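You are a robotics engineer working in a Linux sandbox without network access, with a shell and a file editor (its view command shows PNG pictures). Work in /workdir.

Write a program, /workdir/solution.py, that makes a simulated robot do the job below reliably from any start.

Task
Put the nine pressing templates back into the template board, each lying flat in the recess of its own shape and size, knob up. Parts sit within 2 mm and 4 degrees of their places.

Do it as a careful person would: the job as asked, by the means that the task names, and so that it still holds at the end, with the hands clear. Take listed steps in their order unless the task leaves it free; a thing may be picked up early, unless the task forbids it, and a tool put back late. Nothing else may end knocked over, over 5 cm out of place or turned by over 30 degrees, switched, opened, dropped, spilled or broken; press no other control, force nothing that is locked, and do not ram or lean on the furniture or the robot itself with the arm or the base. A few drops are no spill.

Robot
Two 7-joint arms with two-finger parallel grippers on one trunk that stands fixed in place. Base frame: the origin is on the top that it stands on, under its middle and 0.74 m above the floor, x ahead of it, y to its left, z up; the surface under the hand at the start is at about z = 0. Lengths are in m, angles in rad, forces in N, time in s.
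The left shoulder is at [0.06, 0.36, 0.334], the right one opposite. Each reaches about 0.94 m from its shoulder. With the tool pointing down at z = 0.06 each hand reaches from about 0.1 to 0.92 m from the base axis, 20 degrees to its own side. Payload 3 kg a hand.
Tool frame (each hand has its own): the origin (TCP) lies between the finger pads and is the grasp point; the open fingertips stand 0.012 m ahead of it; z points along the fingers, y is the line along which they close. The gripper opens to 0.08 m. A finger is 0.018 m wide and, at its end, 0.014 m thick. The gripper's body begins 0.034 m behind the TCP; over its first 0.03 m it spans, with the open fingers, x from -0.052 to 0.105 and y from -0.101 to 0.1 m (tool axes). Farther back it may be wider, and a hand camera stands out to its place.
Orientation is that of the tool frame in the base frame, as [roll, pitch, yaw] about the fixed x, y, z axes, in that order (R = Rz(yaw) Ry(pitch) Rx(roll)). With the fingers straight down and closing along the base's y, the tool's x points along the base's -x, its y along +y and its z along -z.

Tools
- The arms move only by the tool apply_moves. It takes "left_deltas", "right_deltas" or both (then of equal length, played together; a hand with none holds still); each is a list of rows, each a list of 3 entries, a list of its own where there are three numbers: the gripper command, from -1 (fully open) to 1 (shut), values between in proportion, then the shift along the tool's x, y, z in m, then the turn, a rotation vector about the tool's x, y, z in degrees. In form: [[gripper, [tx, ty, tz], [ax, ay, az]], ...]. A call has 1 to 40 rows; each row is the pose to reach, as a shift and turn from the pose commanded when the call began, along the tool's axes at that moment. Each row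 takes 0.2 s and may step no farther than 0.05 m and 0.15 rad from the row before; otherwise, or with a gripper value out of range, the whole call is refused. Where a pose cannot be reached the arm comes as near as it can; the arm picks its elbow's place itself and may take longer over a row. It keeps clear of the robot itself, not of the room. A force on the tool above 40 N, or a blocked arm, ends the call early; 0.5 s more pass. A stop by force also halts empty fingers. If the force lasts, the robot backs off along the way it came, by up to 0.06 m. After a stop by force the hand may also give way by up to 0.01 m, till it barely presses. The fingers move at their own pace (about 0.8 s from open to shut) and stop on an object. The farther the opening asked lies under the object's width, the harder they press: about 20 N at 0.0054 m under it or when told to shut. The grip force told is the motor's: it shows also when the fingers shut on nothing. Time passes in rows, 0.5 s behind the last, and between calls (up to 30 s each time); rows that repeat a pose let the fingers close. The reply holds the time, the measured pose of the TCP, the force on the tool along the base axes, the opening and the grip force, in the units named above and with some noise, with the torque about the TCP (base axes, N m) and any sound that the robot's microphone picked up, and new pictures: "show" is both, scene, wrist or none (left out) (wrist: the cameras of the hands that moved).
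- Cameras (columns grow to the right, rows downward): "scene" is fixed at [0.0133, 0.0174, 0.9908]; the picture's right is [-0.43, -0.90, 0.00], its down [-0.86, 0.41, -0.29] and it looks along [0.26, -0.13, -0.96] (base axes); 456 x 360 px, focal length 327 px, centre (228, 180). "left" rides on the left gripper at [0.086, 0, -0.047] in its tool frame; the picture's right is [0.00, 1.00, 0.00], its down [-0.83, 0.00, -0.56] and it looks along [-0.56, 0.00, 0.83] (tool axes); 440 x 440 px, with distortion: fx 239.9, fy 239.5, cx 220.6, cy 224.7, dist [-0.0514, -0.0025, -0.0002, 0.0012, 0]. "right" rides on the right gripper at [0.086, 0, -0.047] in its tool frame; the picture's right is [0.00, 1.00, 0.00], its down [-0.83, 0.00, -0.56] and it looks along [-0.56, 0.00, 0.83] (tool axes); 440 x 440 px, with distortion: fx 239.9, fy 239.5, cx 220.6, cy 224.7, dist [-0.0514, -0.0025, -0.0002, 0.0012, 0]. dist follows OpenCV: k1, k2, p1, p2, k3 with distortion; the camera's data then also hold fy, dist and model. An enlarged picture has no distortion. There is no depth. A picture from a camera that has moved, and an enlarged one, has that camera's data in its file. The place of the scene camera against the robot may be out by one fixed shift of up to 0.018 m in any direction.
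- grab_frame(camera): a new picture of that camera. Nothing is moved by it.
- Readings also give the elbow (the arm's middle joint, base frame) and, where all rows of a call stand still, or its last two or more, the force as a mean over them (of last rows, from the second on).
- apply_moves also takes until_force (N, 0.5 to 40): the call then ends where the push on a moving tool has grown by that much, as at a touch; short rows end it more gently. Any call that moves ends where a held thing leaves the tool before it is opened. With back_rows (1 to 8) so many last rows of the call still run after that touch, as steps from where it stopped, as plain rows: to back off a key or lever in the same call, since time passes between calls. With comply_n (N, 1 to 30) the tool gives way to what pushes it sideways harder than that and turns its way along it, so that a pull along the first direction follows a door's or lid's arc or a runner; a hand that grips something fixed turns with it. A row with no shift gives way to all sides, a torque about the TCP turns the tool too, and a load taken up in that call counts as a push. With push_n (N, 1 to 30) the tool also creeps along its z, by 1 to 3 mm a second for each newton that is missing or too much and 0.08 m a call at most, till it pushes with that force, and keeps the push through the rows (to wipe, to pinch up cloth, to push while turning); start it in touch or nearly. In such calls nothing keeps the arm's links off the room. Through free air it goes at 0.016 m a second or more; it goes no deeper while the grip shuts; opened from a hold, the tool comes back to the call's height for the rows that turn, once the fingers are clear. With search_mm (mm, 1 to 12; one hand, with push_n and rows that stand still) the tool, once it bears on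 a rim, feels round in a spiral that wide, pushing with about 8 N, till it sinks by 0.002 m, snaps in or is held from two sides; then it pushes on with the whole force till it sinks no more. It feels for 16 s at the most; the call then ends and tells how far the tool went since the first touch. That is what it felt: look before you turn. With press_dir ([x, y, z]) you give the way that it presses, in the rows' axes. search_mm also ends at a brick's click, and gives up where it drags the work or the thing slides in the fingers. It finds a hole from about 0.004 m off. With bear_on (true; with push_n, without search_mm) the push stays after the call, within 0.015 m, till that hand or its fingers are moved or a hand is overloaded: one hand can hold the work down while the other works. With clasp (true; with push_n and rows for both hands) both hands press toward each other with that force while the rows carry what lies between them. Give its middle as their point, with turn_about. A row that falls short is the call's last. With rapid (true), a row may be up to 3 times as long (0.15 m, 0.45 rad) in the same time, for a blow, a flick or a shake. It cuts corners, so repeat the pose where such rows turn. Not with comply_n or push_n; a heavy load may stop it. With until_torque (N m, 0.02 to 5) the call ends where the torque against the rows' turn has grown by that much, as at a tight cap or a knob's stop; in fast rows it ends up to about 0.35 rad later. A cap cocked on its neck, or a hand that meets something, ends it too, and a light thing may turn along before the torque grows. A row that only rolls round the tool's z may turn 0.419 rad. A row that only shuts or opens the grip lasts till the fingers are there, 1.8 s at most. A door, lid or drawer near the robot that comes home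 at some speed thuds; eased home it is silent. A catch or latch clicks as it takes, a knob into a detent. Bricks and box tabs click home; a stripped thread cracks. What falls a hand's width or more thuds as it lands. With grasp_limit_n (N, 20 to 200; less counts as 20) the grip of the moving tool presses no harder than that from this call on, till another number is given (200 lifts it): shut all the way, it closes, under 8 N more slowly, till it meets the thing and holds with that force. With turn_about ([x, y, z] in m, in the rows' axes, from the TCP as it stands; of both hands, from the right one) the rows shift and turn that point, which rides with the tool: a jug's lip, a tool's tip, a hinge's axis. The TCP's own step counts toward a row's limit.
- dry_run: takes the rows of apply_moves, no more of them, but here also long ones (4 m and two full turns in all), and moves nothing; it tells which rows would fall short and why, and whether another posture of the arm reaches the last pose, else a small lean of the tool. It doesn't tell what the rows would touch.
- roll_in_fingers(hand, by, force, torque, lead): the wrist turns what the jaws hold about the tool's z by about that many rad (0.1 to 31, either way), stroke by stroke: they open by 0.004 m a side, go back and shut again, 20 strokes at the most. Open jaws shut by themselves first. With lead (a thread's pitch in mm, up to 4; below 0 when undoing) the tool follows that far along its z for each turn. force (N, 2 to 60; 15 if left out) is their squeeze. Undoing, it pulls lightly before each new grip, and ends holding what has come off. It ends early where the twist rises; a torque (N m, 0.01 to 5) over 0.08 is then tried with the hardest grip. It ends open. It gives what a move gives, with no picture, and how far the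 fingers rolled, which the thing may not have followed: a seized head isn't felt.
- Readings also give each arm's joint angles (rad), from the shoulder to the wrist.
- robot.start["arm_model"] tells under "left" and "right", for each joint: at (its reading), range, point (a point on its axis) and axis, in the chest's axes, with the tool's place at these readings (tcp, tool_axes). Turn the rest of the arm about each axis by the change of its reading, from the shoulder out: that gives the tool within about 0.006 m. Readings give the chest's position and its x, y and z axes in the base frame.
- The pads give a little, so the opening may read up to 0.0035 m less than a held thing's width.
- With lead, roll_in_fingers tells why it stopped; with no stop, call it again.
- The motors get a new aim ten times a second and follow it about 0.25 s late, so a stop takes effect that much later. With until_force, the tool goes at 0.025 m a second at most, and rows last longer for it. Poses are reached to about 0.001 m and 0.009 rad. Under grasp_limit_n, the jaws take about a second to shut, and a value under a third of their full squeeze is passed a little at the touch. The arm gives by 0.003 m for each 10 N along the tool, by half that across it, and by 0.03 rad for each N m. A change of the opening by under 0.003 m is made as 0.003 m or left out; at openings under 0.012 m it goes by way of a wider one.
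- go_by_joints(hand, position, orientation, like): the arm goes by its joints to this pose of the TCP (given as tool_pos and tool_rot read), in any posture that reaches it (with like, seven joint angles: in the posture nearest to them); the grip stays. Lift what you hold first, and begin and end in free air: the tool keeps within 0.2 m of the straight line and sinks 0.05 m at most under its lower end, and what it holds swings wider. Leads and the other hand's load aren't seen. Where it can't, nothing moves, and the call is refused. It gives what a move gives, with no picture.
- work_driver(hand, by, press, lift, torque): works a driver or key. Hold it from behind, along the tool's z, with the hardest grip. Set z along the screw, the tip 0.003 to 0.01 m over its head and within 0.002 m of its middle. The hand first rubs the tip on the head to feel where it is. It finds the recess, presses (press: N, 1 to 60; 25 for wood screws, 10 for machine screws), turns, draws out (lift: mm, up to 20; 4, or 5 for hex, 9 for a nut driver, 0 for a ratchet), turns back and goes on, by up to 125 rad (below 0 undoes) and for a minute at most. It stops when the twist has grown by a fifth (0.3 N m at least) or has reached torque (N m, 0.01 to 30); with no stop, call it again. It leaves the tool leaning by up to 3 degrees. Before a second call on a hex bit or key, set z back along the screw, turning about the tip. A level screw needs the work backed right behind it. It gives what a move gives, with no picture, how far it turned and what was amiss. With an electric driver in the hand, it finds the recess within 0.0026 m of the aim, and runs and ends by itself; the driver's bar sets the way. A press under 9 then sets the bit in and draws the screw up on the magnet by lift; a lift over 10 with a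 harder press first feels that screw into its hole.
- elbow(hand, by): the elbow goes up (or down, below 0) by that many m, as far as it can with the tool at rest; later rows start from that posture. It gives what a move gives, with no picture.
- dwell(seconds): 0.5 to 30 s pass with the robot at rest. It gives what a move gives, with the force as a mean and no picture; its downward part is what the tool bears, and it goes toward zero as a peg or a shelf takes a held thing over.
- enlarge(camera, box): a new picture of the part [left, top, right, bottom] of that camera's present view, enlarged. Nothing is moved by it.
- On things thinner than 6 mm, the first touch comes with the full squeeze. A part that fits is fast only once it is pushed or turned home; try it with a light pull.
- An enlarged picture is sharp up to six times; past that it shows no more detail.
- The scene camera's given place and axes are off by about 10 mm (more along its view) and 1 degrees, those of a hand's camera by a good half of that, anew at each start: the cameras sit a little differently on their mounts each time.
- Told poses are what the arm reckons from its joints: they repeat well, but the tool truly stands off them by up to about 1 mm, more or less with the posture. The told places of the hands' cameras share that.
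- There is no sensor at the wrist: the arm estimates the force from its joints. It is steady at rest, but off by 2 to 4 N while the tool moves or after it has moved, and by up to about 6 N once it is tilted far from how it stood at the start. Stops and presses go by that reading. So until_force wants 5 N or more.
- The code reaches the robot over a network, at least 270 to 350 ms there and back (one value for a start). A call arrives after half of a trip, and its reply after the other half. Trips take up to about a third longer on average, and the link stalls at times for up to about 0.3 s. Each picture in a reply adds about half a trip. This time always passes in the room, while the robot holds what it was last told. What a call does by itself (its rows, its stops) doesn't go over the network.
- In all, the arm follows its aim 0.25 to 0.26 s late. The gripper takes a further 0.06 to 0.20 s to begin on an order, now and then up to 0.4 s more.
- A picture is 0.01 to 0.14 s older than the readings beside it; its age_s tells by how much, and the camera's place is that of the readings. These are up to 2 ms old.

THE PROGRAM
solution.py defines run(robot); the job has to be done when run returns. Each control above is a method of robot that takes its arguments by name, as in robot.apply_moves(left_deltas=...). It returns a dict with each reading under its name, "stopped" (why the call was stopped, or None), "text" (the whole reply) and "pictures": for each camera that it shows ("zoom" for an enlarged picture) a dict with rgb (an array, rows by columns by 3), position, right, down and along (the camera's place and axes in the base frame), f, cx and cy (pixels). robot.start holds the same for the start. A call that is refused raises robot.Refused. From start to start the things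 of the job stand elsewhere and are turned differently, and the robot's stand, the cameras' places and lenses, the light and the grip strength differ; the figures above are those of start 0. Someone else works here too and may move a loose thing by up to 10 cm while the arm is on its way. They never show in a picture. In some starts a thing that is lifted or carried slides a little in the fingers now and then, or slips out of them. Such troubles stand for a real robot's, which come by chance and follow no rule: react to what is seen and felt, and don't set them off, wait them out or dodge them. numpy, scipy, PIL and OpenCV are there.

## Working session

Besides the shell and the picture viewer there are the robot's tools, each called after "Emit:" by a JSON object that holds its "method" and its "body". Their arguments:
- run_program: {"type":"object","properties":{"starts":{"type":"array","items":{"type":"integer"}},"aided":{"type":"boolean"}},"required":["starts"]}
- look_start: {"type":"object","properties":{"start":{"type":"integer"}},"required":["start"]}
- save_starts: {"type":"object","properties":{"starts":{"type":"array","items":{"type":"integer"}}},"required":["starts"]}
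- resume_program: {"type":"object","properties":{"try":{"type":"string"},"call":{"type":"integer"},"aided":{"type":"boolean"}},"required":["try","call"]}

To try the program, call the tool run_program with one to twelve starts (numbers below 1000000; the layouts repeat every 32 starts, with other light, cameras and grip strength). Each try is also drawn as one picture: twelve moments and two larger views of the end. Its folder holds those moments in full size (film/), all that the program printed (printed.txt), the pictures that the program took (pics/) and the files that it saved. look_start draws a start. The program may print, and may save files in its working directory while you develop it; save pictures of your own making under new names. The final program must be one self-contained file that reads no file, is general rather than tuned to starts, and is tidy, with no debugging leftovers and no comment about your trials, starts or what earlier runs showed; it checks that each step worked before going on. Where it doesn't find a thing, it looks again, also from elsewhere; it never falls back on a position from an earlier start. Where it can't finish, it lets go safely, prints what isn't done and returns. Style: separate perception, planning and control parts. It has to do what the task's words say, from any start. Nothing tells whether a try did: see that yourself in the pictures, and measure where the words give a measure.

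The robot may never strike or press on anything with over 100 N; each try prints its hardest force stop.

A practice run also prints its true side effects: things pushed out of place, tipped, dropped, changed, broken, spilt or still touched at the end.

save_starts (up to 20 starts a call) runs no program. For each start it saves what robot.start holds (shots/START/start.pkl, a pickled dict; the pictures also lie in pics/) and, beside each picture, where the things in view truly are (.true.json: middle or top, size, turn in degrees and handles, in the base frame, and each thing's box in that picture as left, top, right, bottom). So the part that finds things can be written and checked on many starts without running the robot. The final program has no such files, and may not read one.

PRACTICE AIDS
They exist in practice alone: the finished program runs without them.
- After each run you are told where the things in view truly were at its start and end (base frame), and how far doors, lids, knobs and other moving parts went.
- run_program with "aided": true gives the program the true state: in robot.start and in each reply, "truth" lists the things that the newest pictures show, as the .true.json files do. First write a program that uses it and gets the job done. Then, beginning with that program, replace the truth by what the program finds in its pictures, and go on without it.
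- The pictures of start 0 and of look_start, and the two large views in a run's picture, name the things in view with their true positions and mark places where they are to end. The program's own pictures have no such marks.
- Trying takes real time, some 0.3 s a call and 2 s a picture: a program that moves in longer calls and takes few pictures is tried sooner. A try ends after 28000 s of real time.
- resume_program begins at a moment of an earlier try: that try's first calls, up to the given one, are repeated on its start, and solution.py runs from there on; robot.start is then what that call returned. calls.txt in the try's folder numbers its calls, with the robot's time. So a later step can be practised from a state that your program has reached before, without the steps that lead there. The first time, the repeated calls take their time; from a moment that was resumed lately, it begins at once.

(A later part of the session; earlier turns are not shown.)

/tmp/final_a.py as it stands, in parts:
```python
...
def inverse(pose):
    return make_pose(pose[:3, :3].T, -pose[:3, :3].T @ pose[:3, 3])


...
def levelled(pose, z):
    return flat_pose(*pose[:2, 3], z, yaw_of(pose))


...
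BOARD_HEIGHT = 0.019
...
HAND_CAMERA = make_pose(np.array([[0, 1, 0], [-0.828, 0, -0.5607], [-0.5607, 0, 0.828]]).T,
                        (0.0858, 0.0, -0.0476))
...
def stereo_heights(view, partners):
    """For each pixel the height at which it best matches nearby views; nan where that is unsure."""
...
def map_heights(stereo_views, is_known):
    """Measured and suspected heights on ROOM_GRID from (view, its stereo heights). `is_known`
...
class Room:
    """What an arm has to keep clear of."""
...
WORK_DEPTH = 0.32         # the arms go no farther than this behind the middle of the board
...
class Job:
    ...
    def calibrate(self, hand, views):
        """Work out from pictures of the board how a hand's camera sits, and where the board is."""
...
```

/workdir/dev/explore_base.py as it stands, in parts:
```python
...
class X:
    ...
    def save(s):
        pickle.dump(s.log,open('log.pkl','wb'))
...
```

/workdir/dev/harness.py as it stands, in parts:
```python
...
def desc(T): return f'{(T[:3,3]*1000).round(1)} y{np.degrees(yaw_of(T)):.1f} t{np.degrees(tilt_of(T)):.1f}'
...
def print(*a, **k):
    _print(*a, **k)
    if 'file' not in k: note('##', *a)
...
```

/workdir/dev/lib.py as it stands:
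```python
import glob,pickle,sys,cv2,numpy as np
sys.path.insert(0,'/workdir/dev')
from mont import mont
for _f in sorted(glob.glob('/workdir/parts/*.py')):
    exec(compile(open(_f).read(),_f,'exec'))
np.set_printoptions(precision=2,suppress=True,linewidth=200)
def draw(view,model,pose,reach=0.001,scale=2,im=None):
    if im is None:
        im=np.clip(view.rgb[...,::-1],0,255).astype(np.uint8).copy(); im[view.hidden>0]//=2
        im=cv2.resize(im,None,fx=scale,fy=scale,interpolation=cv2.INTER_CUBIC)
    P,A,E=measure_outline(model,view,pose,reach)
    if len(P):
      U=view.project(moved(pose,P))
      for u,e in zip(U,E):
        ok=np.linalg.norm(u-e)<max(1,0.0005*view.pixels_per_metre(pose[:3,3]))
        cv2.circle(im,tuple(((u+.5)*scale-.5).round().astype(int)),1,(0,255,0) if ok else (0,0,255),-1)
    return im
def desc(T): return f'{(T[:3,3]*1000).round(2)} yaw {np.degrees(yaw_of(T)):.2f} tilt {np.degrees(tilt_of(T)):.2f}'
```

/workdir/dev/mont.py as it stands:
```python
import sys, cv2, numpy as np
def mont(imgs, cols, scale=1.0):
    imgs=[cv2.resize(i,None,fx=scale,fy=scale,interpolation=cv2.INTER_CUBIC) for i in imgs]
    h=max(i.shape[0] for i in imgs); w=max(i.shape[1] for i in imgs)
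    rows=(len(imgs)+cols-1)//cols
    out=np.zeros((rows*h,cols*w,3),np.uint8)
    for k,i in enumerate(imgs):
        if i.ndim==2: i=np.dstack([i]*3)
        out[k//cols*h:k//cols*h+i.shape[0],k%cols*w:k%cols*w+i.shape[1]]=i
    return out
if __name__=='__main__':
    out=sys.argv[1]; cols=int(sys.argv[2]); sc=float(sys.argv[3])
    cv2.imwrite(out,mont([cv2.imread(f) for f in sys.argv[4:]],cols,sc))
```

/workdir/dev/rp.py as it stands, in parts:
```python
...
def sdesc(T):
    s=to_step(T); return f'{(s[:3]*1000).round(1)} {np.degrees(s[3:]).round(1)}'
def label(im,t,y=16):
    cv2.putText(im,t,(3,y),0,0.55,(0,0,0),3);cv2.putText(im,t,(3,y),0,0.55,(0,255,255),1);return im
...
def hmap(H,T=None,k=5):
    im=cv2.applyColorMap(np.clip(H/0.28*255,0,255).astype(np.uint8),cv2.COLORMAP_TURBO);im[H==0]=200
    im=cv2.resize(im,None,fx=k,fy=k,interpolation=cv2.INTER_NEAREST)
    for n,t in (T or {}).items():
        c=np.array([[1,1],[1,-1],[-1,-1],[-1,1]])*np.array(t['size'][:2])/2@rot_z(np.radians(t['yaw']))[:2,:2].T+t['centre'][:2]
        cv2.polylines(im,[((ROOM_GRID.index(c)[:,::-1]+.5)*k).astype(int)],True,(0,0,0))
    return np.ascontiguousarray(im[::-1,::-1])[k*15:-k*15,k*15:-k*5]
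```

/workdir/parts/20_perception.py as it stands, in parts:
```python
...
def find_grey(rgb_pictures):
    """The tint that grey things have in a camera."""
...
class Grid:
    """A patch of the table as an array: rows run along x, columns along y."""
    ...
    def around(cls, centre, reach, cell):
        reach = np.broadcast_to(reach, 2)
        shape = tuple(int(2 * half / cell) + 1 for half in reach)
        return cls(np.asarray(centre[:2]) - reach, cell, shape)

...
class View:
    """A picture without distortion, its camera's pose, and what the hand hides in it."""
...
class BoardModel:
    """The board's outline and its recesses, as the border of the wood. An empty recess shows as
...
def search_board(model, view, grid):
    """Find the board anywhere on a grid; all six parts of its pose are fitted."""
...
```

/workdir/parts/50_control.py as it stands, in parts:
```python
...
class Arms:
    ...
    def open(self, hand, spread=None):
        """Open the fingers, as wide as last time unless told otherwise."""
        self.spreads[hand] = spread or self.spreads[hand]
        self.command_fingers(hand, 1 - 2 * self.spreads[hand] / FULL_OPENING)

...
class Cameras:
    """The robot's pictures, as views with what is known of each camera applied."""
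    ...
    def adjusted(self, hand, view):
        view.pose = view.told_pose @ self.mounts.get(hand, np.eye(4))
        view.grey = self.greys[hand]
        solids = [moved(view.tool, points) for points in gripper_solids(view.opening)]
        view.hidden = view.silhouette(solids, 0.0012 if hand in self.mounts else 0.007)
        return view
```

Emit:
{"method": "run_program", "body": {"starts": [1001,2002,3003,4004,5005,6006,7007,8008,9009,10010], "aided": false}}

```text
start 1001: the program ran to its end; ended at 523 s after 317 calls; force stops 0; side effects: none; picture: runs/025_start1001/film.png
truly, at the start (base frame, m): template board middle [0.408, -0.074, 0.01], turned -93.0 degrees; cuff template middle [0.554, -0.376, 0.012], turned -134.0 degrees; placket template middle [0.282, -0.31, 0.012], turned -129.0 degrees; flap template middle [0.209, 0.016, 0.012], turned -121.0 degrees; red collar template middle [0.197, -0.128, 0.012], turned -63.0 degrees; round pocket template middle [0.457, 0.132, 0.012], turned -157.0 degrees; green collar template middle [0.098, 0.036, 0.012], turned -8.0 degrees; small pocket template middle [0.385, -0.374, 0.012], turned -25.0 degrees; medium pocket template middle [0.369, 0.152, 0.012], turned 46.0 degrees; large pocket template middle [0.4, -0.292, 0.012], turned -69.0 degrees; cone cup middle [0.462, 0.227, 0.007], turned -90.0 degrees; template leaflet middle [0.641, -0.115, 0.133], turned -90.0 degrees; cone cup middle [0.462, 0.315, 0.007], turned -90.0 degrees; felt pad middle [0.353, 0.241, 0.021], turned -90.0 degrees; brass punch middle [0.498, -0.5, 0.038], turned -90.0 degrees; felt pad middle [0.353, 0.309, 0.021], turned -90.0 degrees
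truly, at the end (base frame, m): template board middle [0.408, -0.074, 0.01], turned -93.0 degrees; cuff template middle [0.338, 0.017, 0.026], turned -92.0 degrees; placket template middle [0.333, -0.071, 0.026], turned -92.0 degrees; flap template middle [0.329, -0.158, 0.026], turned -92.0 degrees; red collar template middle [0.411, 0.012, 0.026], turned -93.0 degrees; round pocket template middle [0.408, -0.074, 0.026], turned -93.0 degrees; green collar template middle [0.402, -0.161, 0.026], turned -93.0 degrees; small pocket template middle [0.486, 0.01, 0.026], turned -93.0 degrees; medium pocket template middle [0.482, -0.077, 0.026], turned -93.0 degrees; large pocket template middle [0.478, -0.165, 0.026], turned -93.0 degrees; black punch middle [0.498, -0.55, 0.038], turned -90.0 degrees; brass punch middle [0.498, -0.5, 0.038], turned -90.0 degrees; brass die middle [0.446, -0.55, 0.024], turned -90.0 degrees; black die middle [0.446, -0.5, 0.024], turned -90.0 degrees; punch block middle [0.472, -0.525, 0.012], turned -90.0 degrees; slug pan middle [0.345, -0.614, 0.007], turned -96.0 degrees
large pocket: in its recess
flap: in its recess
small pocket: in its recess
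round pocket: in its recess
medium pocket: in its recess
cuff: in its recess
placket: in its recess
red collar: in its recess
green collar: in its recess
All templates are in their recesses.

start 2002: the program ran to its end; ended at 608 s after 356 calls; force stops 0; side effects: none; picture: runs/025_start2002/film.png
truly, at the start (base frame, m): template board middle [0.4, -0.161, 0.01], turned -87.0 degrees; cuff template middle [0.191, -0.297, 0.012], turned 82.0 degrees; placket template middle [0.116, -0.104, 0.012], turned 107.0 degrees; flap template middle [0.223, -0.007, 0.012], turned -114.0 degrees; red collar template middle [0.356, -0.422, 0.012], turned 147.0 degrees; round pocket template middle [0.204, 0.179, 0.012], turned 122.0 degrees; green collar template middle [0.377, 0.129, 0.012], turned 47.0 degrees; small pocket template middle [0.439, -0.366, 0.012], turned 7.0 degrees; medium pocket template middle [0.172, 0.094, 0.012], turned 11.0 degrees; large pocket template middle [0.167, -0.209, 0.012], turned 105.0 degrees; brass punch middle [0.498, -0.5, 0.038], turned -90.0 degrees; template leaflet middle [0.641, -0.115, 0.133], turned -90.0 degrees; black die middle [0.446, -0.5, 0.024], turned -90.0 degrees; black punch middle [0.498, -0.55, 0.038], turned -90.0 degrees; punch block middle [0.472, -0.525, 0.012], turned -90.0 degrees; brass die middle [0.446, -0.55, 0.024], turned -90.0 degrees
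truly, at the end (base frame, m): template board middle [0.4, -0.161, 0.01], turned -87.0 degrees; cuff template middle [0.322, -0.077, 0.026], turned -87.0 degrees; placket template middle [0.326, -0.165, 0.026], turned -87.0 degrees; flap template middle [0.329, -0.252, 0.026], turned -87.0 degrees; red collar template middle [0.395, -0.074, 0.026], turned -87.0 degrees; round pocket template middle [0.4, -0.161, 0.026], turned -87.0 degrees; green collar template middle [0.403, -0.247, 0.026], turned -88.0 degrees; small pocket template middle [0.469, -0.07, 0.026], turned -87.0 degrees; medium pocket template middle [0.474, -0.158, 0.026], turned -87.0 degrees; large pocket template middle [0.478, -0.246, 0.026], turned -88.0 degrees; black punch middle [0.498, -0.55, 0.038], turned -90.0 degrees; brass punch middle [0.498, -0.5, 0.038], turned -90.0 degrees; brass die middle [0.446, -0.55, 0.024], turned -90.0 degrees; black die middle [0.446, -0.5, 0.024], turned -90.0 degrees; punch block middle [0.472, -0.525, 0.012], turned -90.0 degrees; slug pan middle [0.345, -0.614, 0.007], turned -96.0 degrees
round pocket: in its recess
medium pocket: in its recess
green collar: no route was found
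green collar: in its recess
small pocket: in its recess
flap: in its recess
red collar: in its recess
placket: in its recess
large pocket: in its recess
cuff: in its recess
All templates are in their recesses.

start 3003: the program ran to its end; ended at 576 s after 355 calls; force stops 0; side effects: none; picture: runs/025_start3003/film.png
truly, at the start (base frame, m): template board middle [0.36, -0.143, 0.01], turned -90.0 degrees; cuff template middle [0.366, -0.356, 0.012], turned -3.0 degrees; placket template middle [0.034, -0.1, 0.012], turned 100.0 degrees; flap template middle [0.194, -0.04, 0.012], turned -1.0 degrees; red collar template middle [0.11, -0.211, 0.012], turned -66.0 degrees; round pocket template middle [0.106, 0.09, 0.012], turned -151.0 degrees; green collar template middle [0.417, 0.058, 0.012], turned -30.0 degrees; small pocket template middle [0.457, -0.4, 0.012], turned 16.0 degrees; medium pocket template middle [0.264, 0.077, 0.012], turned 86.0 degrees; large pocket template middle [0.237, -0.424, 0.012], turned 20.0 degrees; brass punch middle [0.448, -0.55, 0.038], turned -90.0 degrees; template leaflet middle [0.597, -0.147, 0.133], turned -90.0 degrees; black die middle [0.396, -0.55, 0.024], turned -90.0 degrees; black punch middle [0.448, -0.6, 0.038], turned -90.0 degrees; punch block middle [0.422, -0.575, 0.012], turned -90.0 degrees; brass die middle [0.396, -0.6, 0.024], turned -90.0 degrees
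truly, at the end (base frame, m): template board middle [0.36, -0.143, 0.01], turned -90.0 degrees; cuff template middle [0.286, -0.054, 0.026], turned -91.0 degrees; placket template middle [0.286, -0.143, 0.026], turned -89.0 degrees; flap template middle [0.285, -0.231, 0.026], turned -90.0 degrees; red collar template middle [0.359, -0.056, 0.026], turned -90.0 degrees; round pocket template middle [0.36, -0.142, 0.026], turned -90.0 degrees; green collar template middle [0.359, -0.229, 0.026], turned -90.0 degrees; small pocket template middle [0.434, -0.054, 0.026], turned -91.0 degrees; medium pocket template middle [0.435, -0.143, 0.026], turned -90.0 degrees; large pocket template middle [0.435, -0.23, 0.026], turned -90.0 degrees; brass punch middle [0.448, -0.55, 0.038], turned -90.0 degrees; black punch middle [0.448, -0.6, 0.038], turned -90.0 degrees; black die middle [0.396, -0.55, 0.024], turned -90.0 degrees; brass die middle [0.396, -0.6, 0.024], turned -90.0 degrees; punch block middle [0.422, -0.575, 0.012], turned -90.0 degrees; cone stand leaflet middle [0.586, 0.41, 0.133], turned -90.0 degrees
round pocket: the fingers are empty
round pocket: it has left the fingers
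round pocket: in its recess
green collar: in its recess
medium pocket: in its recess
small pocket: in its recess
large pocket: in its recess
cuff: in its recess
flap: in its recess
placket: no route was found
placket: no route was found
placket: in its recess
red collar: in its recess
All templates are in their recesses.

start 4004: the program ran to its end; ended at 5972 s after 2884 calls; force stops 0; side effects: none; picture: runs/025_start4004/film.png
truly, at the start (base frame, m): template board middle [0.364, -0.128, 0.01], turned -93.0 degrees; cuff template middle [0.477, -0.375, 0.012], turned -141.0 degrees; placket template middle [0.171, 0.003, 0.012], turned 10.0 degrees; flap template middle [0.271, 0.141, 0.012], turned 109.0 degrees; red collar template middle [0.142, -0.169, 0.012], turned -116.0 degrees; round pocket template middle [0.178, 0.109, 0.012], turned 111.0 degrees; green collar template middle [0.427, 0.09, 0.012], turned 61.0 degrees; small pocket template middle [0.384, -0.313, 0.012], turned -109.0 degrees; medium pocket template middle [0.185, -0.069, 0.012], turned -117.0 degrees; large pocket template middle [0.282, -0.362, 0.012], turned -129.0 degrees; brass punch middle [0.498, -0.5, 0.038], turned -90.0 degrees; template leaflet middle [0.645, -0.182, 0.133], turned -90.0 degrees; black die middle [0.446, -0.5, 0.024], turned -90.0 degrees; black punch middle [0.498, -0.55, 0.038], turned -90.0 degrees; cone cup middle [0.462, 0.227, 0.007], turned -90.0 degrees; punch block middle [0.472, -0.525, 0.012], turned -90.0 degrees
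truly, at the end (base frame, m): template board middle [0.364, -0.128, 0.01], turned -93.0 degrees; cuff template middle [0.489, -0.303, 0.012], turned -55.0 degrees; placket template middle [0.183, -0.127, 0.012], turned 110.0 degrees; flap template middle [0.285, -0.213, 0.026], turned -93.0 degrees; red collar template middle [0.123, 0.134, 0.012], turned 123.0 degrees; round pocket template middle [0.233, 0.133, 0.012], turned 169.0 degrees; green collar template middle [0.427, 0.09, 0.012], turned 61.0 degrees; small pocket template middle [0.384, -0.313, 0.012], turned -109.0 degrees; medium pocket template middle [0.204, 0.032, 0.012], turned 29.0 degrees; large pocket template middle [0.282, -0.362, 0.012], turned -129.0 degrees; black punch middle [0.498, -0.55, 0.038], turned -90.0 degrees; brass punch middle [0.498, -0.5, 0.038], turned -90.0 degrees; brass die middle [0.446, -0.55, 0.024], turned -90.0 degrees; black die middle [0.446, -0.5, 0.024], turned -90.0 degrees; punch block middle [0.472, -0.525, 0.012], turned -90.0 degrees; slug pan middle [0.345, -0.614, 0.007], turned -96.0 degrees
topped: stopped (right hand): the held thing left the tool; the commanded pose is now the measured one
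placket: it has left the fingers
placket: the fingers are empty
placket: it has left the fingers
placket: the fingers are empty
placket: it has left the fingers
flap: in its recess
green collar: no way to take it was found
on the way to a viewpoint: no route was found
on the way to a viewpoint: no route was found
small pocket: no way to take it was found
medium pocket: no route was found
medium pocket: no route was found
medium pocket: the move was stopped: stopped in row 6 (right hand): the held thing left the tool; the commanded pose is now the measured one
medium pocket: it has left the fingers
on the way to a viewpoint: no route was found
large pocket: no way to take it was found
red collar: the move was stopped: stopped in row 6 (right hand): the held thing left the tool; the commanded pose is now the measured one
red collar: it has left the fingers
green collar: no way to take it was found
cuff: the move was stopped: stopped (right hand): the held thing left the tool; the commanded pose is now the measured one
cuff: it has left the fingers
on the way to a viewpoint: no route was found
on the way to a viewpoint: no route was found
on the way to a viewpoint: no route was found
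on the way to a viewpoint: no route was found
on the way to a viewpoint: no route was found
on the way to a viewpoint: no route was found
on the way to a viewpoint: no route was found
on the way to a viewpoint: no route was found
cuff: it wasn't found
small pocket: no way to take it was found
large pocket: no way to take it was found
green collar: no way to take it was found
on the way to a viewpoint: no route was found
on the way to a viewpoint: no route was found
on the way to a viewpoint: no route was found
on the way to a viewpoint: no route was found
on the way to a viewpoint: no route was found
on the way to a viewpoint: no route was found
on the way to a viewpoint: no route was found
on the way to a viewpoint: no route was found
on the way to a viewpoint: no route was found
on the way to a viewpoint: no route was found
on the way to a viewpoint: no route was found
on the way to a viewpoint: no route was found
on the way to a viewpoint: no route was found
on the way to a viewpoint: no route was found
on the way to a viewpoint: no route was found
cuff: it wasn't found
Not done: small pocket, medium pocket, large pocket, red collar, round pocket, green collar, cuff, placket

start 5005: the program ran to its end; ended at 554 s after 331 calls; force stops 0; side effects: none; picture: runs/025_start5005/film.png
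truly, at the start (base frame, m): template board middle [0.377, -0.097, 0.01], turned -97.0 degrees; cuff template middle [0.413, -0.326, 0.012], turned -50.0 degrees; placket template middle [0.105, 0.093, 0.012], turned -101.0 degrees; flap template middle [0.16, -0.212, 0.012], turned -11.0 degrees; red collar template middle [0.265, -0.31, 0.012], turned -169.0 degrees; round pocket template middle [0.395, 0.134, 0.012], turned -160.0 degrees; green collar template middle [0.28, 0.105, 0.012], turned -92.0 degrees; small pocket template middle [0.336, -0.38, 0.012], turned 11.0 degrees; medium pocket template middle [0.194, -0.116, 0.012], turned -26.0 degrees; large pocket template middle [0.057, -0.223, 0.012], turned -33.0 degrees; template leaflet middle [0.641, -0.115, 0.133], turned -90.0 degrees; brass punch middle [0.498, -0.5, 0.038], turned -90.0 degrees; black die middle [0.446, -0.5, 0.024], turned -90.0 degrees; cone cup middle [0.462, 0.227, 0.007], turned -90.0 degrees; black punch middle [0.498, -0.55, 0.038], turned -90.0 degrees; punch block middle [0.472, -0.525, 0.012], turned -90.0 degrees
truly, at the end (base frame, m): template board middle [0.377, -0.097, 0.01], turned -97.0 degrees; cuff template middle [0.316, 0.0, 0.026], turned -97.0 degrees; placket template middle [0.304, -0.088, 0.026], turned -97.0 degrees; flap template middle [0.291, -0.174, 0.026], turned -97.0 degrees; red collar template middle [0.388, -0.011, 0.026], turned -97.0 degrees; round pocket template middle [0.378, -0.097, 0.026], turned -97.0 degrees; green collar template middle [0.365, -0.183, 0.026], turned -98.0 degrees; small pocket template middle [0.462, -0.019, 0.026], turned -97.0 degrees; medium pocket template middle [0.451, -0.106, 0.026], turned -97.0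 degrees; large pocket template middle [0.44, -0.193, 0.026], turned -97.0 degrees; black punch middle [0.498, -0.55, 0.038], turned -90.0 degrees; brass punch middle [0.498, -0.5, 0.038], turned -90.0 degrees; brass die middle [0.446, -0.55, 0.024], turned -90.0 degrees; black die middle [0.446, -0.5, 0.024], turned -90.0 degrees; punch block middle [0.472, -0.525, 0.012], turned -90.0 degrees; slug pan middle [0.345, -0.614, 0.007], turned -96.0 degrees
round pocket: in its recess
cuff: in its recess
green collar: in its recess
placket: in its recess
small pocket: in its recess
red collar: in its recess
medium pocket: in its recess
flap: in its recess
large pocket: in its recess
All templates are in their recesses.

start 6006: the program ran to its end; ended at 640 s after 382 calls; force stops 0; side effects: none; picture: runs/025_start6006/film.png
truly, at the start (base frame, m): template board middle [0.404, -0.127, 0.01], turned -93.0 degrees; cuff template middle [0.573, -0.376, 0.012], turned 168.0 degrees; placket template middle [0.191, -0.141, 0.012], turned 174.0 degrees; flap template middle [0.224, 0.075, 0.012], turned -38.0 degrees; red collar template middle [0.179, -0.264, 0.012], turned 24.0 degrees; round pocket template middle [0.444, 0.122, 0.012], turned -6.0 degrees; green collar template middle [0.132, 0.052, 0.012], turned -176.0 degrees; small pocket template middle [0.419, -0.353, 0.012], turned -58.0 degrees; medium pocket template middle [0.35, 0.124, 0.012], turned 130.0 degrees; large pocket template middle [0.201, -0.049, 0.012], turned 63.0 degrees; brass punch middle [0.498, -0.5, 0.038], turned -90.0 degrees; black die middle [0.446, -0.5, 0.024], turned -90.0 degrees; template leaflet middle [0.641, -0.115, 0.133], turned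 -90.0 degrees; black punch middle [0.498, -0.55, 0.038], turned -90.0 degrees; punch block middle [0.472, -0.525, 0.012], turned -90.0 degrees; brass die middle [0.446, -0.55, 0.024], turned -90.0 degrees
truly, at the end (base frame, m): template board middle [0.404, -0.127, 0.01], turned -93.0 degrees; cuff template middle [0.335, -0.035, 0.026], turned -93.0 degrees; placket template middle [0.33, -0.123, 0.026], turned -94.0 degrees; flap template middle [0.325, -0.211, 0.026], turned -93.0 degrees; red collar template middle [0.408, -0.04, 0.026], turned -93.0 degrees; round pocket template middle [0.404, -0.126, 0.026], turned -94.0 degrees; green collar template middle [0.398, -0.213, 0.026], turned -93.0 degrees; small pocket template middle [0.483, -0.042, 0.026], turned -93.0 degrees; medium pocket template middle [0.478, -0.13, 0.026], turned -94.0 degrees; large pocket template middle [0.473, -0.218, 0.026], turned -93.0 degrees; black punch middle [0.498, -0.55, 0.038], turned -90.0 degrees; brass punch middle [0.498, -0.5, 0.038], turned -90.0 degrees; brass die middle [0.446, -0.55, 0.024], turned -90.0 degrees; black die middle [0.446, -0.5, 0.024], turned -90.0 degrees; punch block middle [0.472, -0.525, 0.012], turned -90.0 degrees; slug pan middle [0.345, -0.614, 0.007], turned -96.0 degrees
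small pocket: in its recess
green collar: it stayed 7.6 mm above its seat
green collar: in its recess
large pocket: in its recess
medium pocket: in its recess
round pocket: the fingers are empty
round pocket: it has left the fingers
round pocket: in its recess
flap: it stayed 5.3 mm above its seat
flap: in its recess
placket: in its recess
red collar: in its recess
cuff: in its recess
All templates are in their recesses.

start 7007: the program ran to its end; ended at 641 s after 377 calls; force stops 0; side effects: none; picture: runs/025_start7007/film.png
truly, at the start (base frame, m): template board middle [0.4, -0.115, 0.01], turned -90.0 degrees; cuff template middle [0.393, -0.317, 0.012], turned 177.0 degrees; placket template middle [0.232, -0.346, 0.012], turned 101.0 degrees; flap template middle [0.164, 0.035, 0.012], turned 112.0 degrees; red collar template middle [0.446, -0.403, 0.012], turned -59.0 degrees; round pocket template middle [0.491, 0.12, 0.012], turned 127.0 degrees; green collar template middle [0.358, 0.109, 0.012], turned -70.0 degrees; small pocket template middle [0.486, -0.301, 0.012], turned 177.0 degrees; medium pocket template middle [0.27, 0.132, 0.012], turned 148.0 degrees; large pocket template middle [0.192, -0.244, 0.012], turned -121.0 degrees; brass punch middle [0.498, -0.5, 0.038], turned -90.0 degrees; black punch middle [0.498, -0.55, 0.038], turned -90.0 degrees; black die middle [0.446, -0.5, 0.024], turned -90.0 degrees; brass die middle [0.446, -0.55, 0.024], turned -90.0 degrees; punch block middle [0.472, -0.525, 0.012], turned -90.0 degrees; template leaflet middle [0.641, -0.115, 0.133], turned -90.0 degrees
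truly, at the end (base frame, m): template board middle [0.4, -0.115, 0.01], turned -90.0 degrees; cuff template middle [0.327, -0.026, 0.026], turned -90.0 degrees; placket template middle [0.326, -0.116, 0.026], turned -90.0 degrees; flap template middle [0.325, -0.203, 0.026], turned -89.0 degrees; red collar template middle [0.399, -0.028, 0.026], turned -90.0 degrees; round pocket template middle [0.4, -0.115, 0.026], turned -90.0 degrees; green collar template middle [0.399, -0.202, 0.026], turned -90.0 degrees; small pocket template middle [0.474, -0.026, 0.026], turned -90.0 degrees; medium pocket template middle [0.473, -0.115, 0.026], turned -90.0 degrees; large pocket template middle [0.474, -0.203, 0.026], turned -90.0 degrees; black punch middle [0.498, -0.55, 0.038], turned -90.0 degrees; brass punch middle [0.498, -0.5, 0.038], turned -90.0 degrees; brass die middle [0.446, -0.55, 0.024], turned -90.0 degrees; black die middle [0.446, -0.5, 0.024], turned -90.0 degrees; punch block middle [0.472, -0.525, 0.012], turned -90.0 degrees; slug pan middle [0.345, -0.614, 0.007], turned -96.0 degrees
green collar: the fingers didn't close on it
green collar: it doesn't lie where it was seen before
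green collar: the fingers are empty
green collar: it has left the fingers
green collar: in its recess
cuff: in its recess
red collar: in its recess
round pocket: the fingers are empty
round pocket: it has left the fingers
round pocket: in its recess
flap: in its recess
medium pocket: the fingers are empty
medium pocket: it has left the fingers
medium pocket: in its recess
small pocket: in its recess
placket: in its recess
large pocket: in its recess
All templates are in their recesses.

start 8008: the program ran to its end; ended at 610 s after 359 calls; force stops 0; side effects: none; picture: runs/025_start8008/film.png
truly, at the start (base frame, m): template board middle [0.4, -0.315, 0.01], turned -90.0 degrees; cuff template middle [0.443, -0.519, 0.012], turned -13.0 degrees; placket template middle [0.24, -0.035, 0.012], turned -180.0 degrees; flap template middle [0.297, -0.1, 0.012], turned -148.0 degrees; red collar template middle [0.165, -0.257, 0.012], turned 174.0 degrees; round pocket template middle [0.472, -0.097, 0.012], turned -28.0 degrees; green collar template middle [0.383, -0.109, 0.012], turned -81.0 degrees; medium pocket template middle [0.144, -0.089, 0.012], turned 167.0 degrees; large pocket template middle [0.217, -0.406, 0.012], turned 105.0 degrees; cone cup middle [0.462, 0.027, 0.007], turned -90.0 degrees; cone cup middle [0.462, 0.115, 0.007], turned -90.0 degrees; felt pad middle [0.353, 0.041, 0.021], turned -90.0 degrees; brass punch middle [0.498, -0.7, 0.038], turned -90.0 degrees; felt pad middle [0.353, 0.109, 0.021], turned -90.0 degrees; cone stand leaflet middle [0.636, 0.26, 0.133], turned -90.0 degrees; template leaflet middle [0.642, -0.31, 0.133], turned -89.0 degrees
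truly, at the end (base frame, m): template board middle [0.4, -0.315, 0.01], turned -90.0 degrees; cuff template middle [0.327, -0.227, 0.026], turned -90.0 degrees; placket template middle [0.326, -0.316, 0.026], turned -90.0 degrees; flap template middle [0.325, -0.403, 0.026], turned -90.0 degrees; red collar template middle [0.399, -0.227, 0.026], turned -90.0 degrees; round pocket template middle [0.4, -0.315, 0.026], turned -90.0 degrees; green collar template middle [0.399, -0.403, 0.026], turned -90.0 degrees; small pocket template middle [0.474, -0.226, 0.026], turned -90.0 degrees; medium pocket template middle [0.474, -0.315, 0.026], turned -90.0 degrees; large pocket template middle [0.475, -0.403, 0.026], turned -90.0 degrees; brass punch middle [0.498, -0.7, 0.038], turned -90.0 degrees; black die middle [0.446, -0.7, 0.024], turned -90.0 degrees
round pocket: in its recess
green collar: in its recess
cuff: in its recess
flap: in its recess
small pocket: in its recess
large pocket: in its recess
medium pocket: in its recess
placket: in its recess
red collar: in its recess
All templates are in their recesses.

start 9009: the program ran to its end; ended at 555 s after 335 calls; force stops 0; side effects: none; picture: runs/025_start9009/film.png
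truly, at the start (base frame, m): template board middle [0.393, -0.136, 0.01], turned -89.0 degrees; cuff template middle [0.374, -0.327, 0.012], turned -22.0 degrees; placket template middle [0.114, -0.104, 0.012], turned -82.0 degrees; flap template middle [0.144, 0.054, 0.012], turned 176.0 degrees; red collar template middle [0.165, -0.236, 0.012], turned -177.0 degrees; round pocket template middle [0.464, 0.09, 0.012], turned -142.0 degrees; green collar template middle [0.318, 0.086, 0.012], turned -64.0 degrees; small pocket template middle [0.207, -0.358, 0.012], turned -128.0 degrees; medium pocket template middle [0.218, -0.142, 0.012], turned 134.0 degrees; large pocket template middle [0.49, -0.336, 0.012], turned -164.0 degrees; template leaflet middle [0.641, -0.115, 0.133], turned -90.0 degrees; cone cup middle [0.462, 0.227, 0.007], turned -90.0 degrees; brass punch middle [0.498, -0.5, 0.038], turned -90.0 degrees; black die middle [0.446, -0.5, 0.024], turned -90.0 degrees; black punch middle [0.498, -0.55, 0.038], turned -90.0 degrees; brass die middle [0.446, -0.55, 0.024], turned -90.0 degrees
truly, at the end (base frame, m): template board middle [0.393, -0.136, 0.01], turned -89.0 degrees; cuff template middle [0.317, -0.051, 0.026], turned -88.0 degrees; placket template middle [0.319, -0.139, 0.026], turned -89.0 degrees; flap template middle [0.321, -0.227, 0.026], turned -88.0 degrees; red collar template middle [0.39, -0.049, 0.026], turned -89.0 degrees; round pocket template middle [0.393, -0.136, 0.026], turned -88.0 degrees; green collar template middle [0.394, -0.224, 0.026], turned -88.0 degrees; small pocket template middle [0.465, -0.047, 0.026], turned -89.0 degrees; medium pocket template middle [0.467, -0.134, 0.026], turned -89.0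 degrees; large pocket template middle [0.469, -0.223, 0.026], turned -88.0 degrees; black punch middle [0.498, -0.55, 0.038], turned -90.0 degrees; brass punch middle [0.498, -0.5, 0.038], turned -90.0 degrees; brass die middle [0.446, -0.55, 0.024], turned -90.0 degrees; black die middle [0.446, -0.5, 0.024], turned -90.0 degrees; punch block middle [0.472, -0.525, 0.012], turned -90.0 degrees; slug pan middle [0.345, -0.614, 0.007], turned -96.0 degrees
green collar: in its recess
cuff: in its recess
round pocket: in its recess
large pocket: in its recess
medium pocket: in its recess
flap: in its recess
placket: in its recess
red collar: it stayed 5.3 mm above its seat
red collar: in its recess
small pocket: in its recess
All templates are in their recesses.

start 10010: the program ran to its end; ended at 636 s after 359 calls; force stops 0; side effects: none; picture: runs/025_start10010/film.png
truly, at the start (base frame, m): template board middle [0.402, -0.225, 0.01], turned -91.0 degrees; cuff template middle [0.399, -0.489, 0.012], turned 3.0 degrees; placket template middle [0.114, -0.013, 0.012], turned 54.0 degrees; flap template middle [0.185, -0.101, 0.012], turned -169.0 degrees; red collar template middle [0.204, -0.232, 0.012], turned 77.0 degrees; round pocket template middle [0.573, 0.093, 0.012], turned 14.0 degrees; green collar template middle [0.484, -0.001, 0.012], turned -143.0 degrees; small pocket template middle [0.419, -0.421, 0.012], turned -144.0 degrees; medium pocket template middle [0.333, 0.053, 0.012], turned -17.0 degrees; large pocket template middle [0.24, -0.472, 0.012], turned -85.0 degrees; template leaflet middle [0.641, -0.215, 0.133], turned -90.0 degrees; brass punch middle [0.498, -0.6, 0.038], turned -90.0 degrees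; black die middle [0.446, -0.6, 0.024], turned -90.0 degrees; black punch middle [0.498, -0.65, 0.038], turned -90.0 degrees; cone cup middle [0.462, 0.127, 0.007], turned -90.0 degrees; brass die middle [0.446, -0.65, 0.024], turned -90.0 degrees
truly, at the end (base frame, m): template board middle [0.402, -0.225, 0.01], turned -91.0 degrees; cuff template middle [0.329, -0.136, 0.026], turned -90.0 degrees; placket template middle [0.327, -0.224, 0.026], turned -91.0 degrees; flap template middle [0.325, -0.312, 0.026], turned -91.0 degrees; red collar template middle [0.402, -0.137, 0.026], turned -91.0 degrees; round pocket template middle [0.401, -0.225, 0.026], turned -91.0 degrees; green collar template middle [0.4, -0.311, 0.026], turned -91.0 degrees; small pocket template middle [0.477, -0.137, 0.026], turned -91.0 degrees; medium pocket template middle [0.476, -0.225, 0.026], turned -91.0 degrees; large pocket template middle [0.474, -0.313, 0.026], turned -91.0 degrees; brass punch middle [0.498, -0.6, 0.038], turned -90.0 degrees; black die middle [0.446, -0.6, 0.024], turned -90.0 degrees; black punch middle [0.498, -0.65, 0.038], turned -90.0 degrees; brass die middle [0.446, -0.65, 0.024], turned -90.0 degrees; punch block middle [0.472, -0.625, 0.012], turned -90.0 degrees
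small pocket: in its recess
cuff: the fingers didn't close on it
cuff: it doesn't lie where it was seen before
cuff: in its recess
medium pocket: in its recess
green collar: in its recess
large pocket: in its recess
flap: in its recess
red collar: in its recess
placket: in its recess
round pocket: in its recess
All templates are in their recesses.
```

```bash
cd /workdir; ls runs/025_start4004; ls runs/025_start4004/pics | wc -l; head -70 runs/025_start4004/printed.txt | cut -c1-170; wc -l runs/025_start4004/printed.txt; head -100 runs/025_start4004/calls.txt | cut -c1-150
```

```text
calls.txt
film
film.png
pics
printed.txt
solution.py
716
on the way to a viewpoint: no route was found
on the way to a viewpoint: no route was found
on the way to a viewpoint: no route was found
on the way to a viewpoint: no route was found
small pocket: no way to take it was found
medium pocket: no route was found
medium pocket: no route was found
medium pocket: it doesn't lie where it was seen before
on the way to a viewpoint: no route was found
on the way to a viewpoint: no route was found
on the way to a viewpoint: no route was found
on the way to a viewpoint: no route was found
large pocket: no way to take it was found
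red collar: the fingers are empty
red collar: it has left the fingers
red collar: the move was stopped: stopped in row 6 (right hand): the held thing left the tool; the commanded pose is now the measured one
red collar: it has left the fingers
round pocket: no route was found
round pocket: no route was found
round pocket: no route was found
round pocket: no route was found
round pocket: no route was found
round pocket: no route was found
round pocket: no route was found
round pocket: no route was found
on the way to a viewpoint: no route was found
on the way to a viewpoint: no route was found
cuff: no way to take it was found
placket: no route was found
placket: the move was stopped: stopped (right hand): the held thing left the tool; the commanded pose is now the measured one
placket: it has left the fingers
placket: the fingers are empty
placket: it has left the fingers
placket: the fingers are empty
placket: it has left the fingers
flap: in its recess
green collar: no way to take it was found
on the way to a viewpoint: no route was found
on the way to a viewpoint: no route was found
small pocket: no way to take it was found
medium pocket: no route was found
medium pocket: no route was found
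medium pocket: the move was stopped: stopped in row 6 (right hand): the held thing left the tool; the commanded pose is now the measured one
medium pocket: it has left the fingers
on the way to a viewpoint: no route was found
large pocket: no way to take it was found
red collar: the move was stopped: stopped in row 6 (right hand): the held thing left the tool; the commanded pose is now the measured one
red collar: it has left the fingers
green collar: no way to take it was found
cuff: the move was stopped: stopped (right hand): the held thing left the tool; the commanded pose is now the measured one
cuff: it has left the fingers
on the way to a viewpoint: no route was found
on the way to a viewpoint: no route was found
on the way to a viewpoint: no route was found
on the way to a viewpoint: no route was found
on the way to a viewpoint: no route was found
on the way to a viewpoint: no route was found
on the way to a viewpoint: no route was found
on the way to a viewpoint: no route was found
cuff: it wasn't found
small pocket: no way to take it was found
large pocket: no way to take it was found
green collar: no way to take it was found
on the way to a viewpoint: no route was found
on the way to a viewpoint: no route was found
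on the way to a viewpoint: no route was found
on the way to a viewpoint: no route was found
on the way to a viewpoint: no route was found
on the way to a viewpoint: no route was found
on the way to a viewpoint: no route was found
80 runs/025_start4004/printed.txt
1 1.6 s apply_moves
2 3.5 s apply_moves
3 5.3 s go_by_joints
4 6.8 s go_by_joints
5 7.1 s grab_frame
6 11.2 s go_by_joints
7 12.6 s dwell
8 12.9 s enlarge
9 15.3 s apply_moves
10 16.7 s dwell
11 17.0 s enlarge
12 18.8 s apply_moves
13 20.2 s dwell
14 20.5 s enlarge
15 22.4 s go_by_joints
16 23.8 s dwell
17 24.1 s enlarge
18 25.7 s apply_moves
19 27.1 s dwell
20 27.4 s enlarge
21 29.2 s apply_moves
22 30.6 s dwell
23 30.9 s enlarge
24 33.8 s go_by_joints
25 35.2 s dwell
26 35.5 s enlarge
27 37.9 s apply_moves
28 39.3 s dwell
29 39.6 s enlarge
30 41.5 s apply_moves
31 42.9 s dwell
32 43.2 s enlarge
33 45.6 s go_by_joints
34 47.0 s dwell
35 47.3 s enlarge
36 49.0 s apply_moves
37 50.4 s dwell
38 50.7 s enlarge
39 52.5 s apply_moves
40 53.9 s dwell
41 54.2 s enlarge
42 57.0 s go_by_joints
43 58.4 s dwell
44 58.7 s enlarge
45 60.5 s apply_moves
46 61.9 s dwell
47 62.2 s enlarge
48 64.1 s apply_moves
49 65.5 s dwell
50 65.8 s enlarge
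51 67.9 s go_by_joints
52 69.4 s dwell
53 69.7 s enlarge
54 72.1 s apply_moves
55 73.5 s dwell
56 73.8 s enlarge
57 75.7 s apply_moves
58 77.1 s dwell
59 77.4 s enlarge
60 91.0 s go_by_joints
61 92.3 s go_by_joints
62 93.7 s dwell
63 94.0 s enlarge
64 95.7 s go_by_joints
65 97.1 s dwell
66 97.4 s enlarge
67 100.5 s go_by_joints
68 102.0 s dwell
69 102.3 s enlarge
70 134.3 s go_by_joints
71 136.2 s go_by_joints
72 139.2 s go_by_joints
73 141.5 s go_by_joints
74 143.3 s go_by_joints
75 152.5 s apply_moves
76 154.4 s go_by_joints
77 156.3 s go_by_joints
78 157.8 s dwell
79 158.1 s enlarge
80 158.6 s dry_run
81 160.5 s apply_moves
82 162.7 s apply_moves
83 163.9 s apply_moves
84 166.5 s apply_moves
85 167.9 s go_by_joints
86 170.6 s go_by_joints
87 170.9 s dry_run
88 173.0 s apply_moves
89 176.2 s apply_moves
90 177.4 s apply_moves
91 180.0 s apply_moves
92 184.9 s go_by_joints
93 186.3 s dwell
94 186.6 s enlarge
95 187.2 s dry_run
96 189.0 s apply_moves
97 191.3 s apply_moves
98 192.7 s apply_moves
99 195.3 s apply_moves
100 198.9 s go_by_joints
```

View /workdir/runs/025_start4004/film.png

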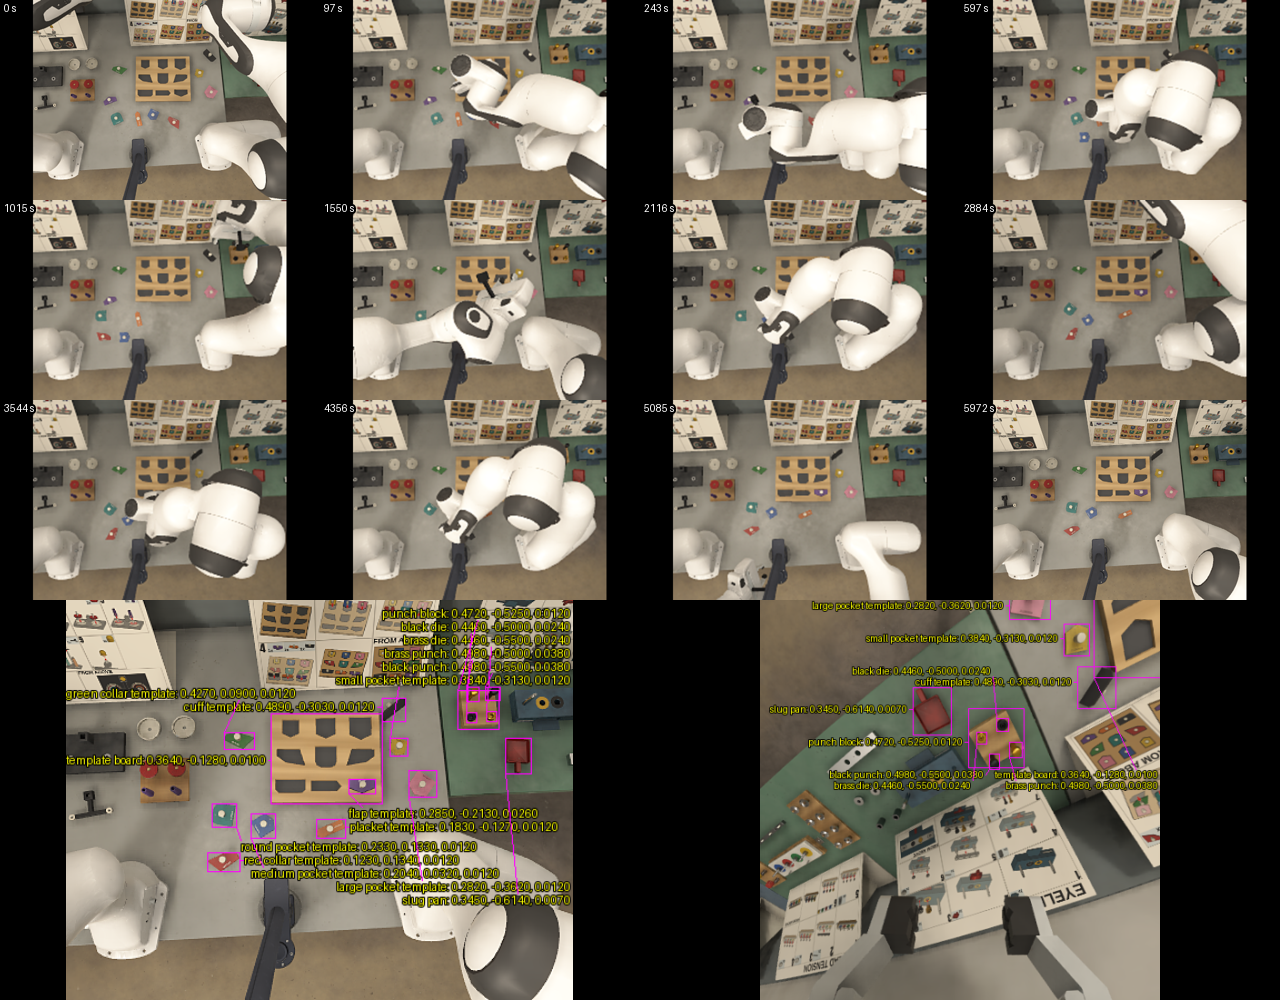

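```bash
cd /workdir; ls runs/025_start4004/pics | head -50 | tr '\n' ' '; cat runs/025_start4004/pics/002_zoom.json 2>/dev/null; cat dev/rp.py; grep -ln map_heights dev/*.py; head -12 runs/025_start4004/printed.txt
```

```text
000_left.json 000_left.png 000_right.json 000_right.png 000_scene.json 000_scene.png 006_scene.json 006_scene.png 010_zoom.json 010_zoom.png 013_zoom.json 013_zoom.png 017_zoom.json 017_zoom.png 020_zoom.json 020_zoom.png 024_zoom.json 024_zoom.png 028_zoom.json 028_zoom.png 032_zoom.json 032_zoom.png 035_zoom.json 035_zoom.png 039_zoom.json 039_zoom.png 043_zoom.json 043_zoom.png 046_zoom.json 046_zoom.png 050_zoom.json 050_zoom.png 054_zoom.json 054_zoom.png 057_zoom.json 057_zoom.png 061_zoom.json 061_zoom.png 065_zoom.json 065_zoom.png 068_zoom.json 068_zoom.png 072_zoom.json 072_zoom.png 077_zoom.json 077_zoom.png 081_zoom.json 081_zoom.png 084_zoom.json 084_zoom.png from lib import *
TN={t.name:t for t in TEMPLATES}
class Run:
    def __init__(s,n):
        n,_,k=str(n).partition("_");s.dir=glob.glob(f"/workdir/runs/{int(n):03d}_start{k or chr(42)}")[0];d=pickle.load(open(s.dir+'/log.pkl','rb'));s.log,s.events,s.pics,s.start=d['log'],d['events'],d['pics'],d['start']
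    def view(s,i):
        p,png,a=s.pics[i];v=View(dict(p,rgb=cv2.imdecode(png,1)),*a);v.id=i;return v
    def thaw(s,x):
        if isinstance(x,tuple) and x and isinstance(x[0],str):
            if x[0]=='view':
                v=s.view(x[1]);v.pose,v.grey=x[2],x[3];v.hidden=np.unpackbits(x[4])[:v.hidden.size].reshape(v.hidden.shape);return v
            if x[0]=='template': return TN[x[1]]
            if x[0]=='fit': return Fit(*x[1:])
            if x[0]=='grid': return Grid(*x[1:])
        if isinstance(x,(list,tuple)): return [s.thaw(v) for v in x]
        return x
    def ev(s,name): return [(s.thaw(a),s.thaw(r),T) for n,a,r,T in s.events if n==name]
def sdesc(T):
    s=to_step(T); return f'{(s[:3]*1000).round(1)} {np.degrees(s[3:]).round(1)}'
def label(im,t,y=16):
    cv2.putText(im,t,(3,y),0,0.55,(0,0,0),3);cv2.putText(im,t,(3,y),0,0.55,(0,255,255),1);return im
def crop(im,v,pt,half,scale=2,size=400):
    c=v.project(pt)*scale;r=half*v.pixels_per_metre(pt)*scale;k=size/2/r
    return cv2.warpAffine(im,np.array([[k,0,size/2-k*c[0]],[0,k,size/2-k*c[1]]]),(size,size),flags=cv2.INTER_AREA)
def hmap(H,T=None,k=5):
    im=cv2.applyColorMap(np.clip(H/0.28*255,0,255).astype(np.uint8),cv2.COLORMAP_TURBO);im[H==0]=200
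    im=cv2.resize(im,None,fx=k,fy=k,interpolation=cv2.INTER_NEAREST)
    for n,t in (T or {}).items():
        c=np.array([[1,1],[1,-1],[-1,-1],[-1,1]])*np.array(t['size'][:2])/2@rot_z(np.radians(t['yaw']))[:2,:2].T+t['centre'][:2]
        cv2.polylines(im,[((ROOM_GRID.index(c)[:,::-1]+.5)*k).astype(int)],True,(0,0,0))
    return np.ascontiguousarray(im[::-1,::-1])[k*15:-k*15,k*15:-k*5]
dev/e27.py
dev/harness.py
on the way to a viewpoint: no route was found
on the way to a viewpoint: no route was found
on the way to a viewpoint: no route was found
on the way to a viewpoint: no route was found
small pocket: no way to take it was found
medium pocket: no route was found
medium pocket: no route was found
medium pocket: it doesn't lie where it was seen before
on the way to a viewpoint: no route was found
on the way to a viewpoint: no route was found
on the way to a viewpoint: no route was found
on the way to a viewpoint: no route was found
```

```bash
cd /workdir; cat runs/025_start4004/pics/010_zoom.json; echo; cat dev/lib.py; cat dev/e27.py
```

```text
{"position": [0.4017, 0.1622, 0.4399], "right": [0.6449, 0.7643, 0.0022], "down": [0.7643, -0.6449, 0.0042], "along": [0.0046, -0.001, -1.0], "f": 208.3, "cx": 222.4, "cy": 225.5, "age_s": 0.07}
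import glob,pickle,sys,cv2,numpy as np
sys.path.insert(0,'/workdir/dev')
from mont import mont
for _f in sorted(glob.glob('/workdir/parts/*.py')):
    exec(compile(open(_f).read(),_f,'exec'))
np.set_printoptions(precision=2,suppress=True,linewidth=200)
def draw(view,model,pose,reach=0.001,scale=2,im=None):
    if im is None:
        im=np.clip(view.rgb[...,::-1],0,255).astype(np.uint8).copy(); im[view.hidden>0]//=2
        im=cv2.resize(im,None,fx=scale,fy=scale,interpolation=cv2.INTER_CUBIC)
    P,A,E=measure_outline(model,view,pose,reach)
    if len(P):
      U=view.project(moved(pose,P))
      for u,e in zip(U,E):
        ok=np.linalg.norm(u-e)<max(1,0.0005*view.pixels_per_metre(pose[:3,3]))
        cv2.circle(im,tuple(((u+.5)*scale-.5).round().astype(int)),1,(0,255,0) if ok else (0,0,255),-1)
    return im
def desc(T): return f'{(T[:3,3]*1000).round(2)} yaw {np.degrees(yaw_of(T)):.2f} tilt {np.degrees(tilt_of(T)):.2f}'
from rp import *
import os
ims=[]
for n in sys.argv[1:]:
    r=Run(n);(loose,board,bare,grid,mounts,greys),_,T=r.ev('survey')[0]
    job=Job.__new__(Job);job.room=Room();job.room.board=board;job.loose={t:p for t,p in loose};cam=Cameras(None);cam.mounts=dict(mounts);cam.greys=dict(greys)
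    groups=[[cam.adjusted('right',r.view(i+k)) for k in range(3)] for i in range(1,19,3)]
    f=f'/tmp/st_{n}.npy'
    if not os.path.exists(f): np.save(f,[stereo_heights(v,p) for v,*p in groups])
    stereo=list(zip([g[0] for g in groups],np.load(f)))
    job.room.set_heights(*map_heights(stereo,job.is_known))
    for p in job.loose.values(): job.room.clear_round(p[:3,3])
    h=hmap(np.maximum(job.room.measured,job.room.suspected),T,4);m=hmap(job.room.measured,T,4)
    ims.append(label((h//2+m//2),n))
cv2.imwrite('../view/b.png',mont(ims,2))
```

```bash
cd /workdir/dev; cat > unaided.py <<'E'
"""Rebuild the survey of a run without harness from its saved pictures."""
from rp import *
import json,os
def load_view(f,opening=0.08):
    p=json.load(open(f[:-4]+'.json'));p['rgb']=cv2.imread(f)[...,::-1]
    v=View(p);v.tool=v.told_pose@inverse(HAND_CAMERA);v.opening=opening;return v
class A: pass
def survey(d):
    fs=sorted(glob.glob(d+'/pics/*_zoom.png'));sc=sorted(glob.glob(d+'/pics/*_scene.png'))[1]
    job=Job.__new__(Job);job.room=Room();job.loose={};job.seated=set();cam=job.cameras=Cameras(None)
    s=load_view(sc);s.grey=find_grey([s.rgb])
    fit=search_board(BoardModel(),s,Grid.around((0.4, 0.0), (0.5, 0.9), 0.004));board=levelled(fit.pose,BOARD_HEIGHT)
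    job.room.limit=board[0,3]+WORK_DEPTH;job.room.board=board
    vs=[load_view(f) for f in fs[:21]];cam.greys['right']=find_grey([v.rgb for v in vs[:18]])
    groups=[[cam.adjusted('right',v) for v in vs[i:i+3]] for i in range(0,18,3)]
    job.calibrate('right',[v for g in groups for v in g[::2]])
    groups=[[cam.adjusted('right',v) for v in g] for g in groups]
    f='/tmp/st_'+os.path.basename(d)+'.npy'
    if not os.path.exists(f): np.save(f,[stereo_heights(v,p) for v,*p in groups])
    stereo=list(zip([g[0] for g in groups],np.load(f)))
    return job,stereo,vs
if __name__=='__main__':
    job,stereo,vs=survey(sys.argv[1])
    print(desc(job.room.board),sdesc(job.cameras.mounts['right']))
    m,s=map_heights(stereo,job.is_known)
    ims=[label(hmap(m,None,4),'measured'),label(hmap(s,None,4),'suspected')]
    cv2.imwrite('../view/b.png',mont(ims,2))
    ims=[]
    for v,h in stereo:
        c=cv2.applyColorMap(np.clip(np.nan_to_num(h)/0.28*255,0,255).astype(np.uint8),cv2.COLORMAP_TURBO);im=v.rgb[...,::-1].astype(np.uint8).copy()
        k=np.nan_to_num(h)>0.02;im[k]=c[k];ims.append(im)
    cv2.imwrite('../view/c.png',mont(ims,3))
E
python3 unaided.py ../runs/025_start4004
```

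```text
[ 364.51 -128.01   19.04] yaw -92.71 tilt 0.00 [ 1.5 -6.2  1.3] [ 0.2 -0.6  0.2]
```

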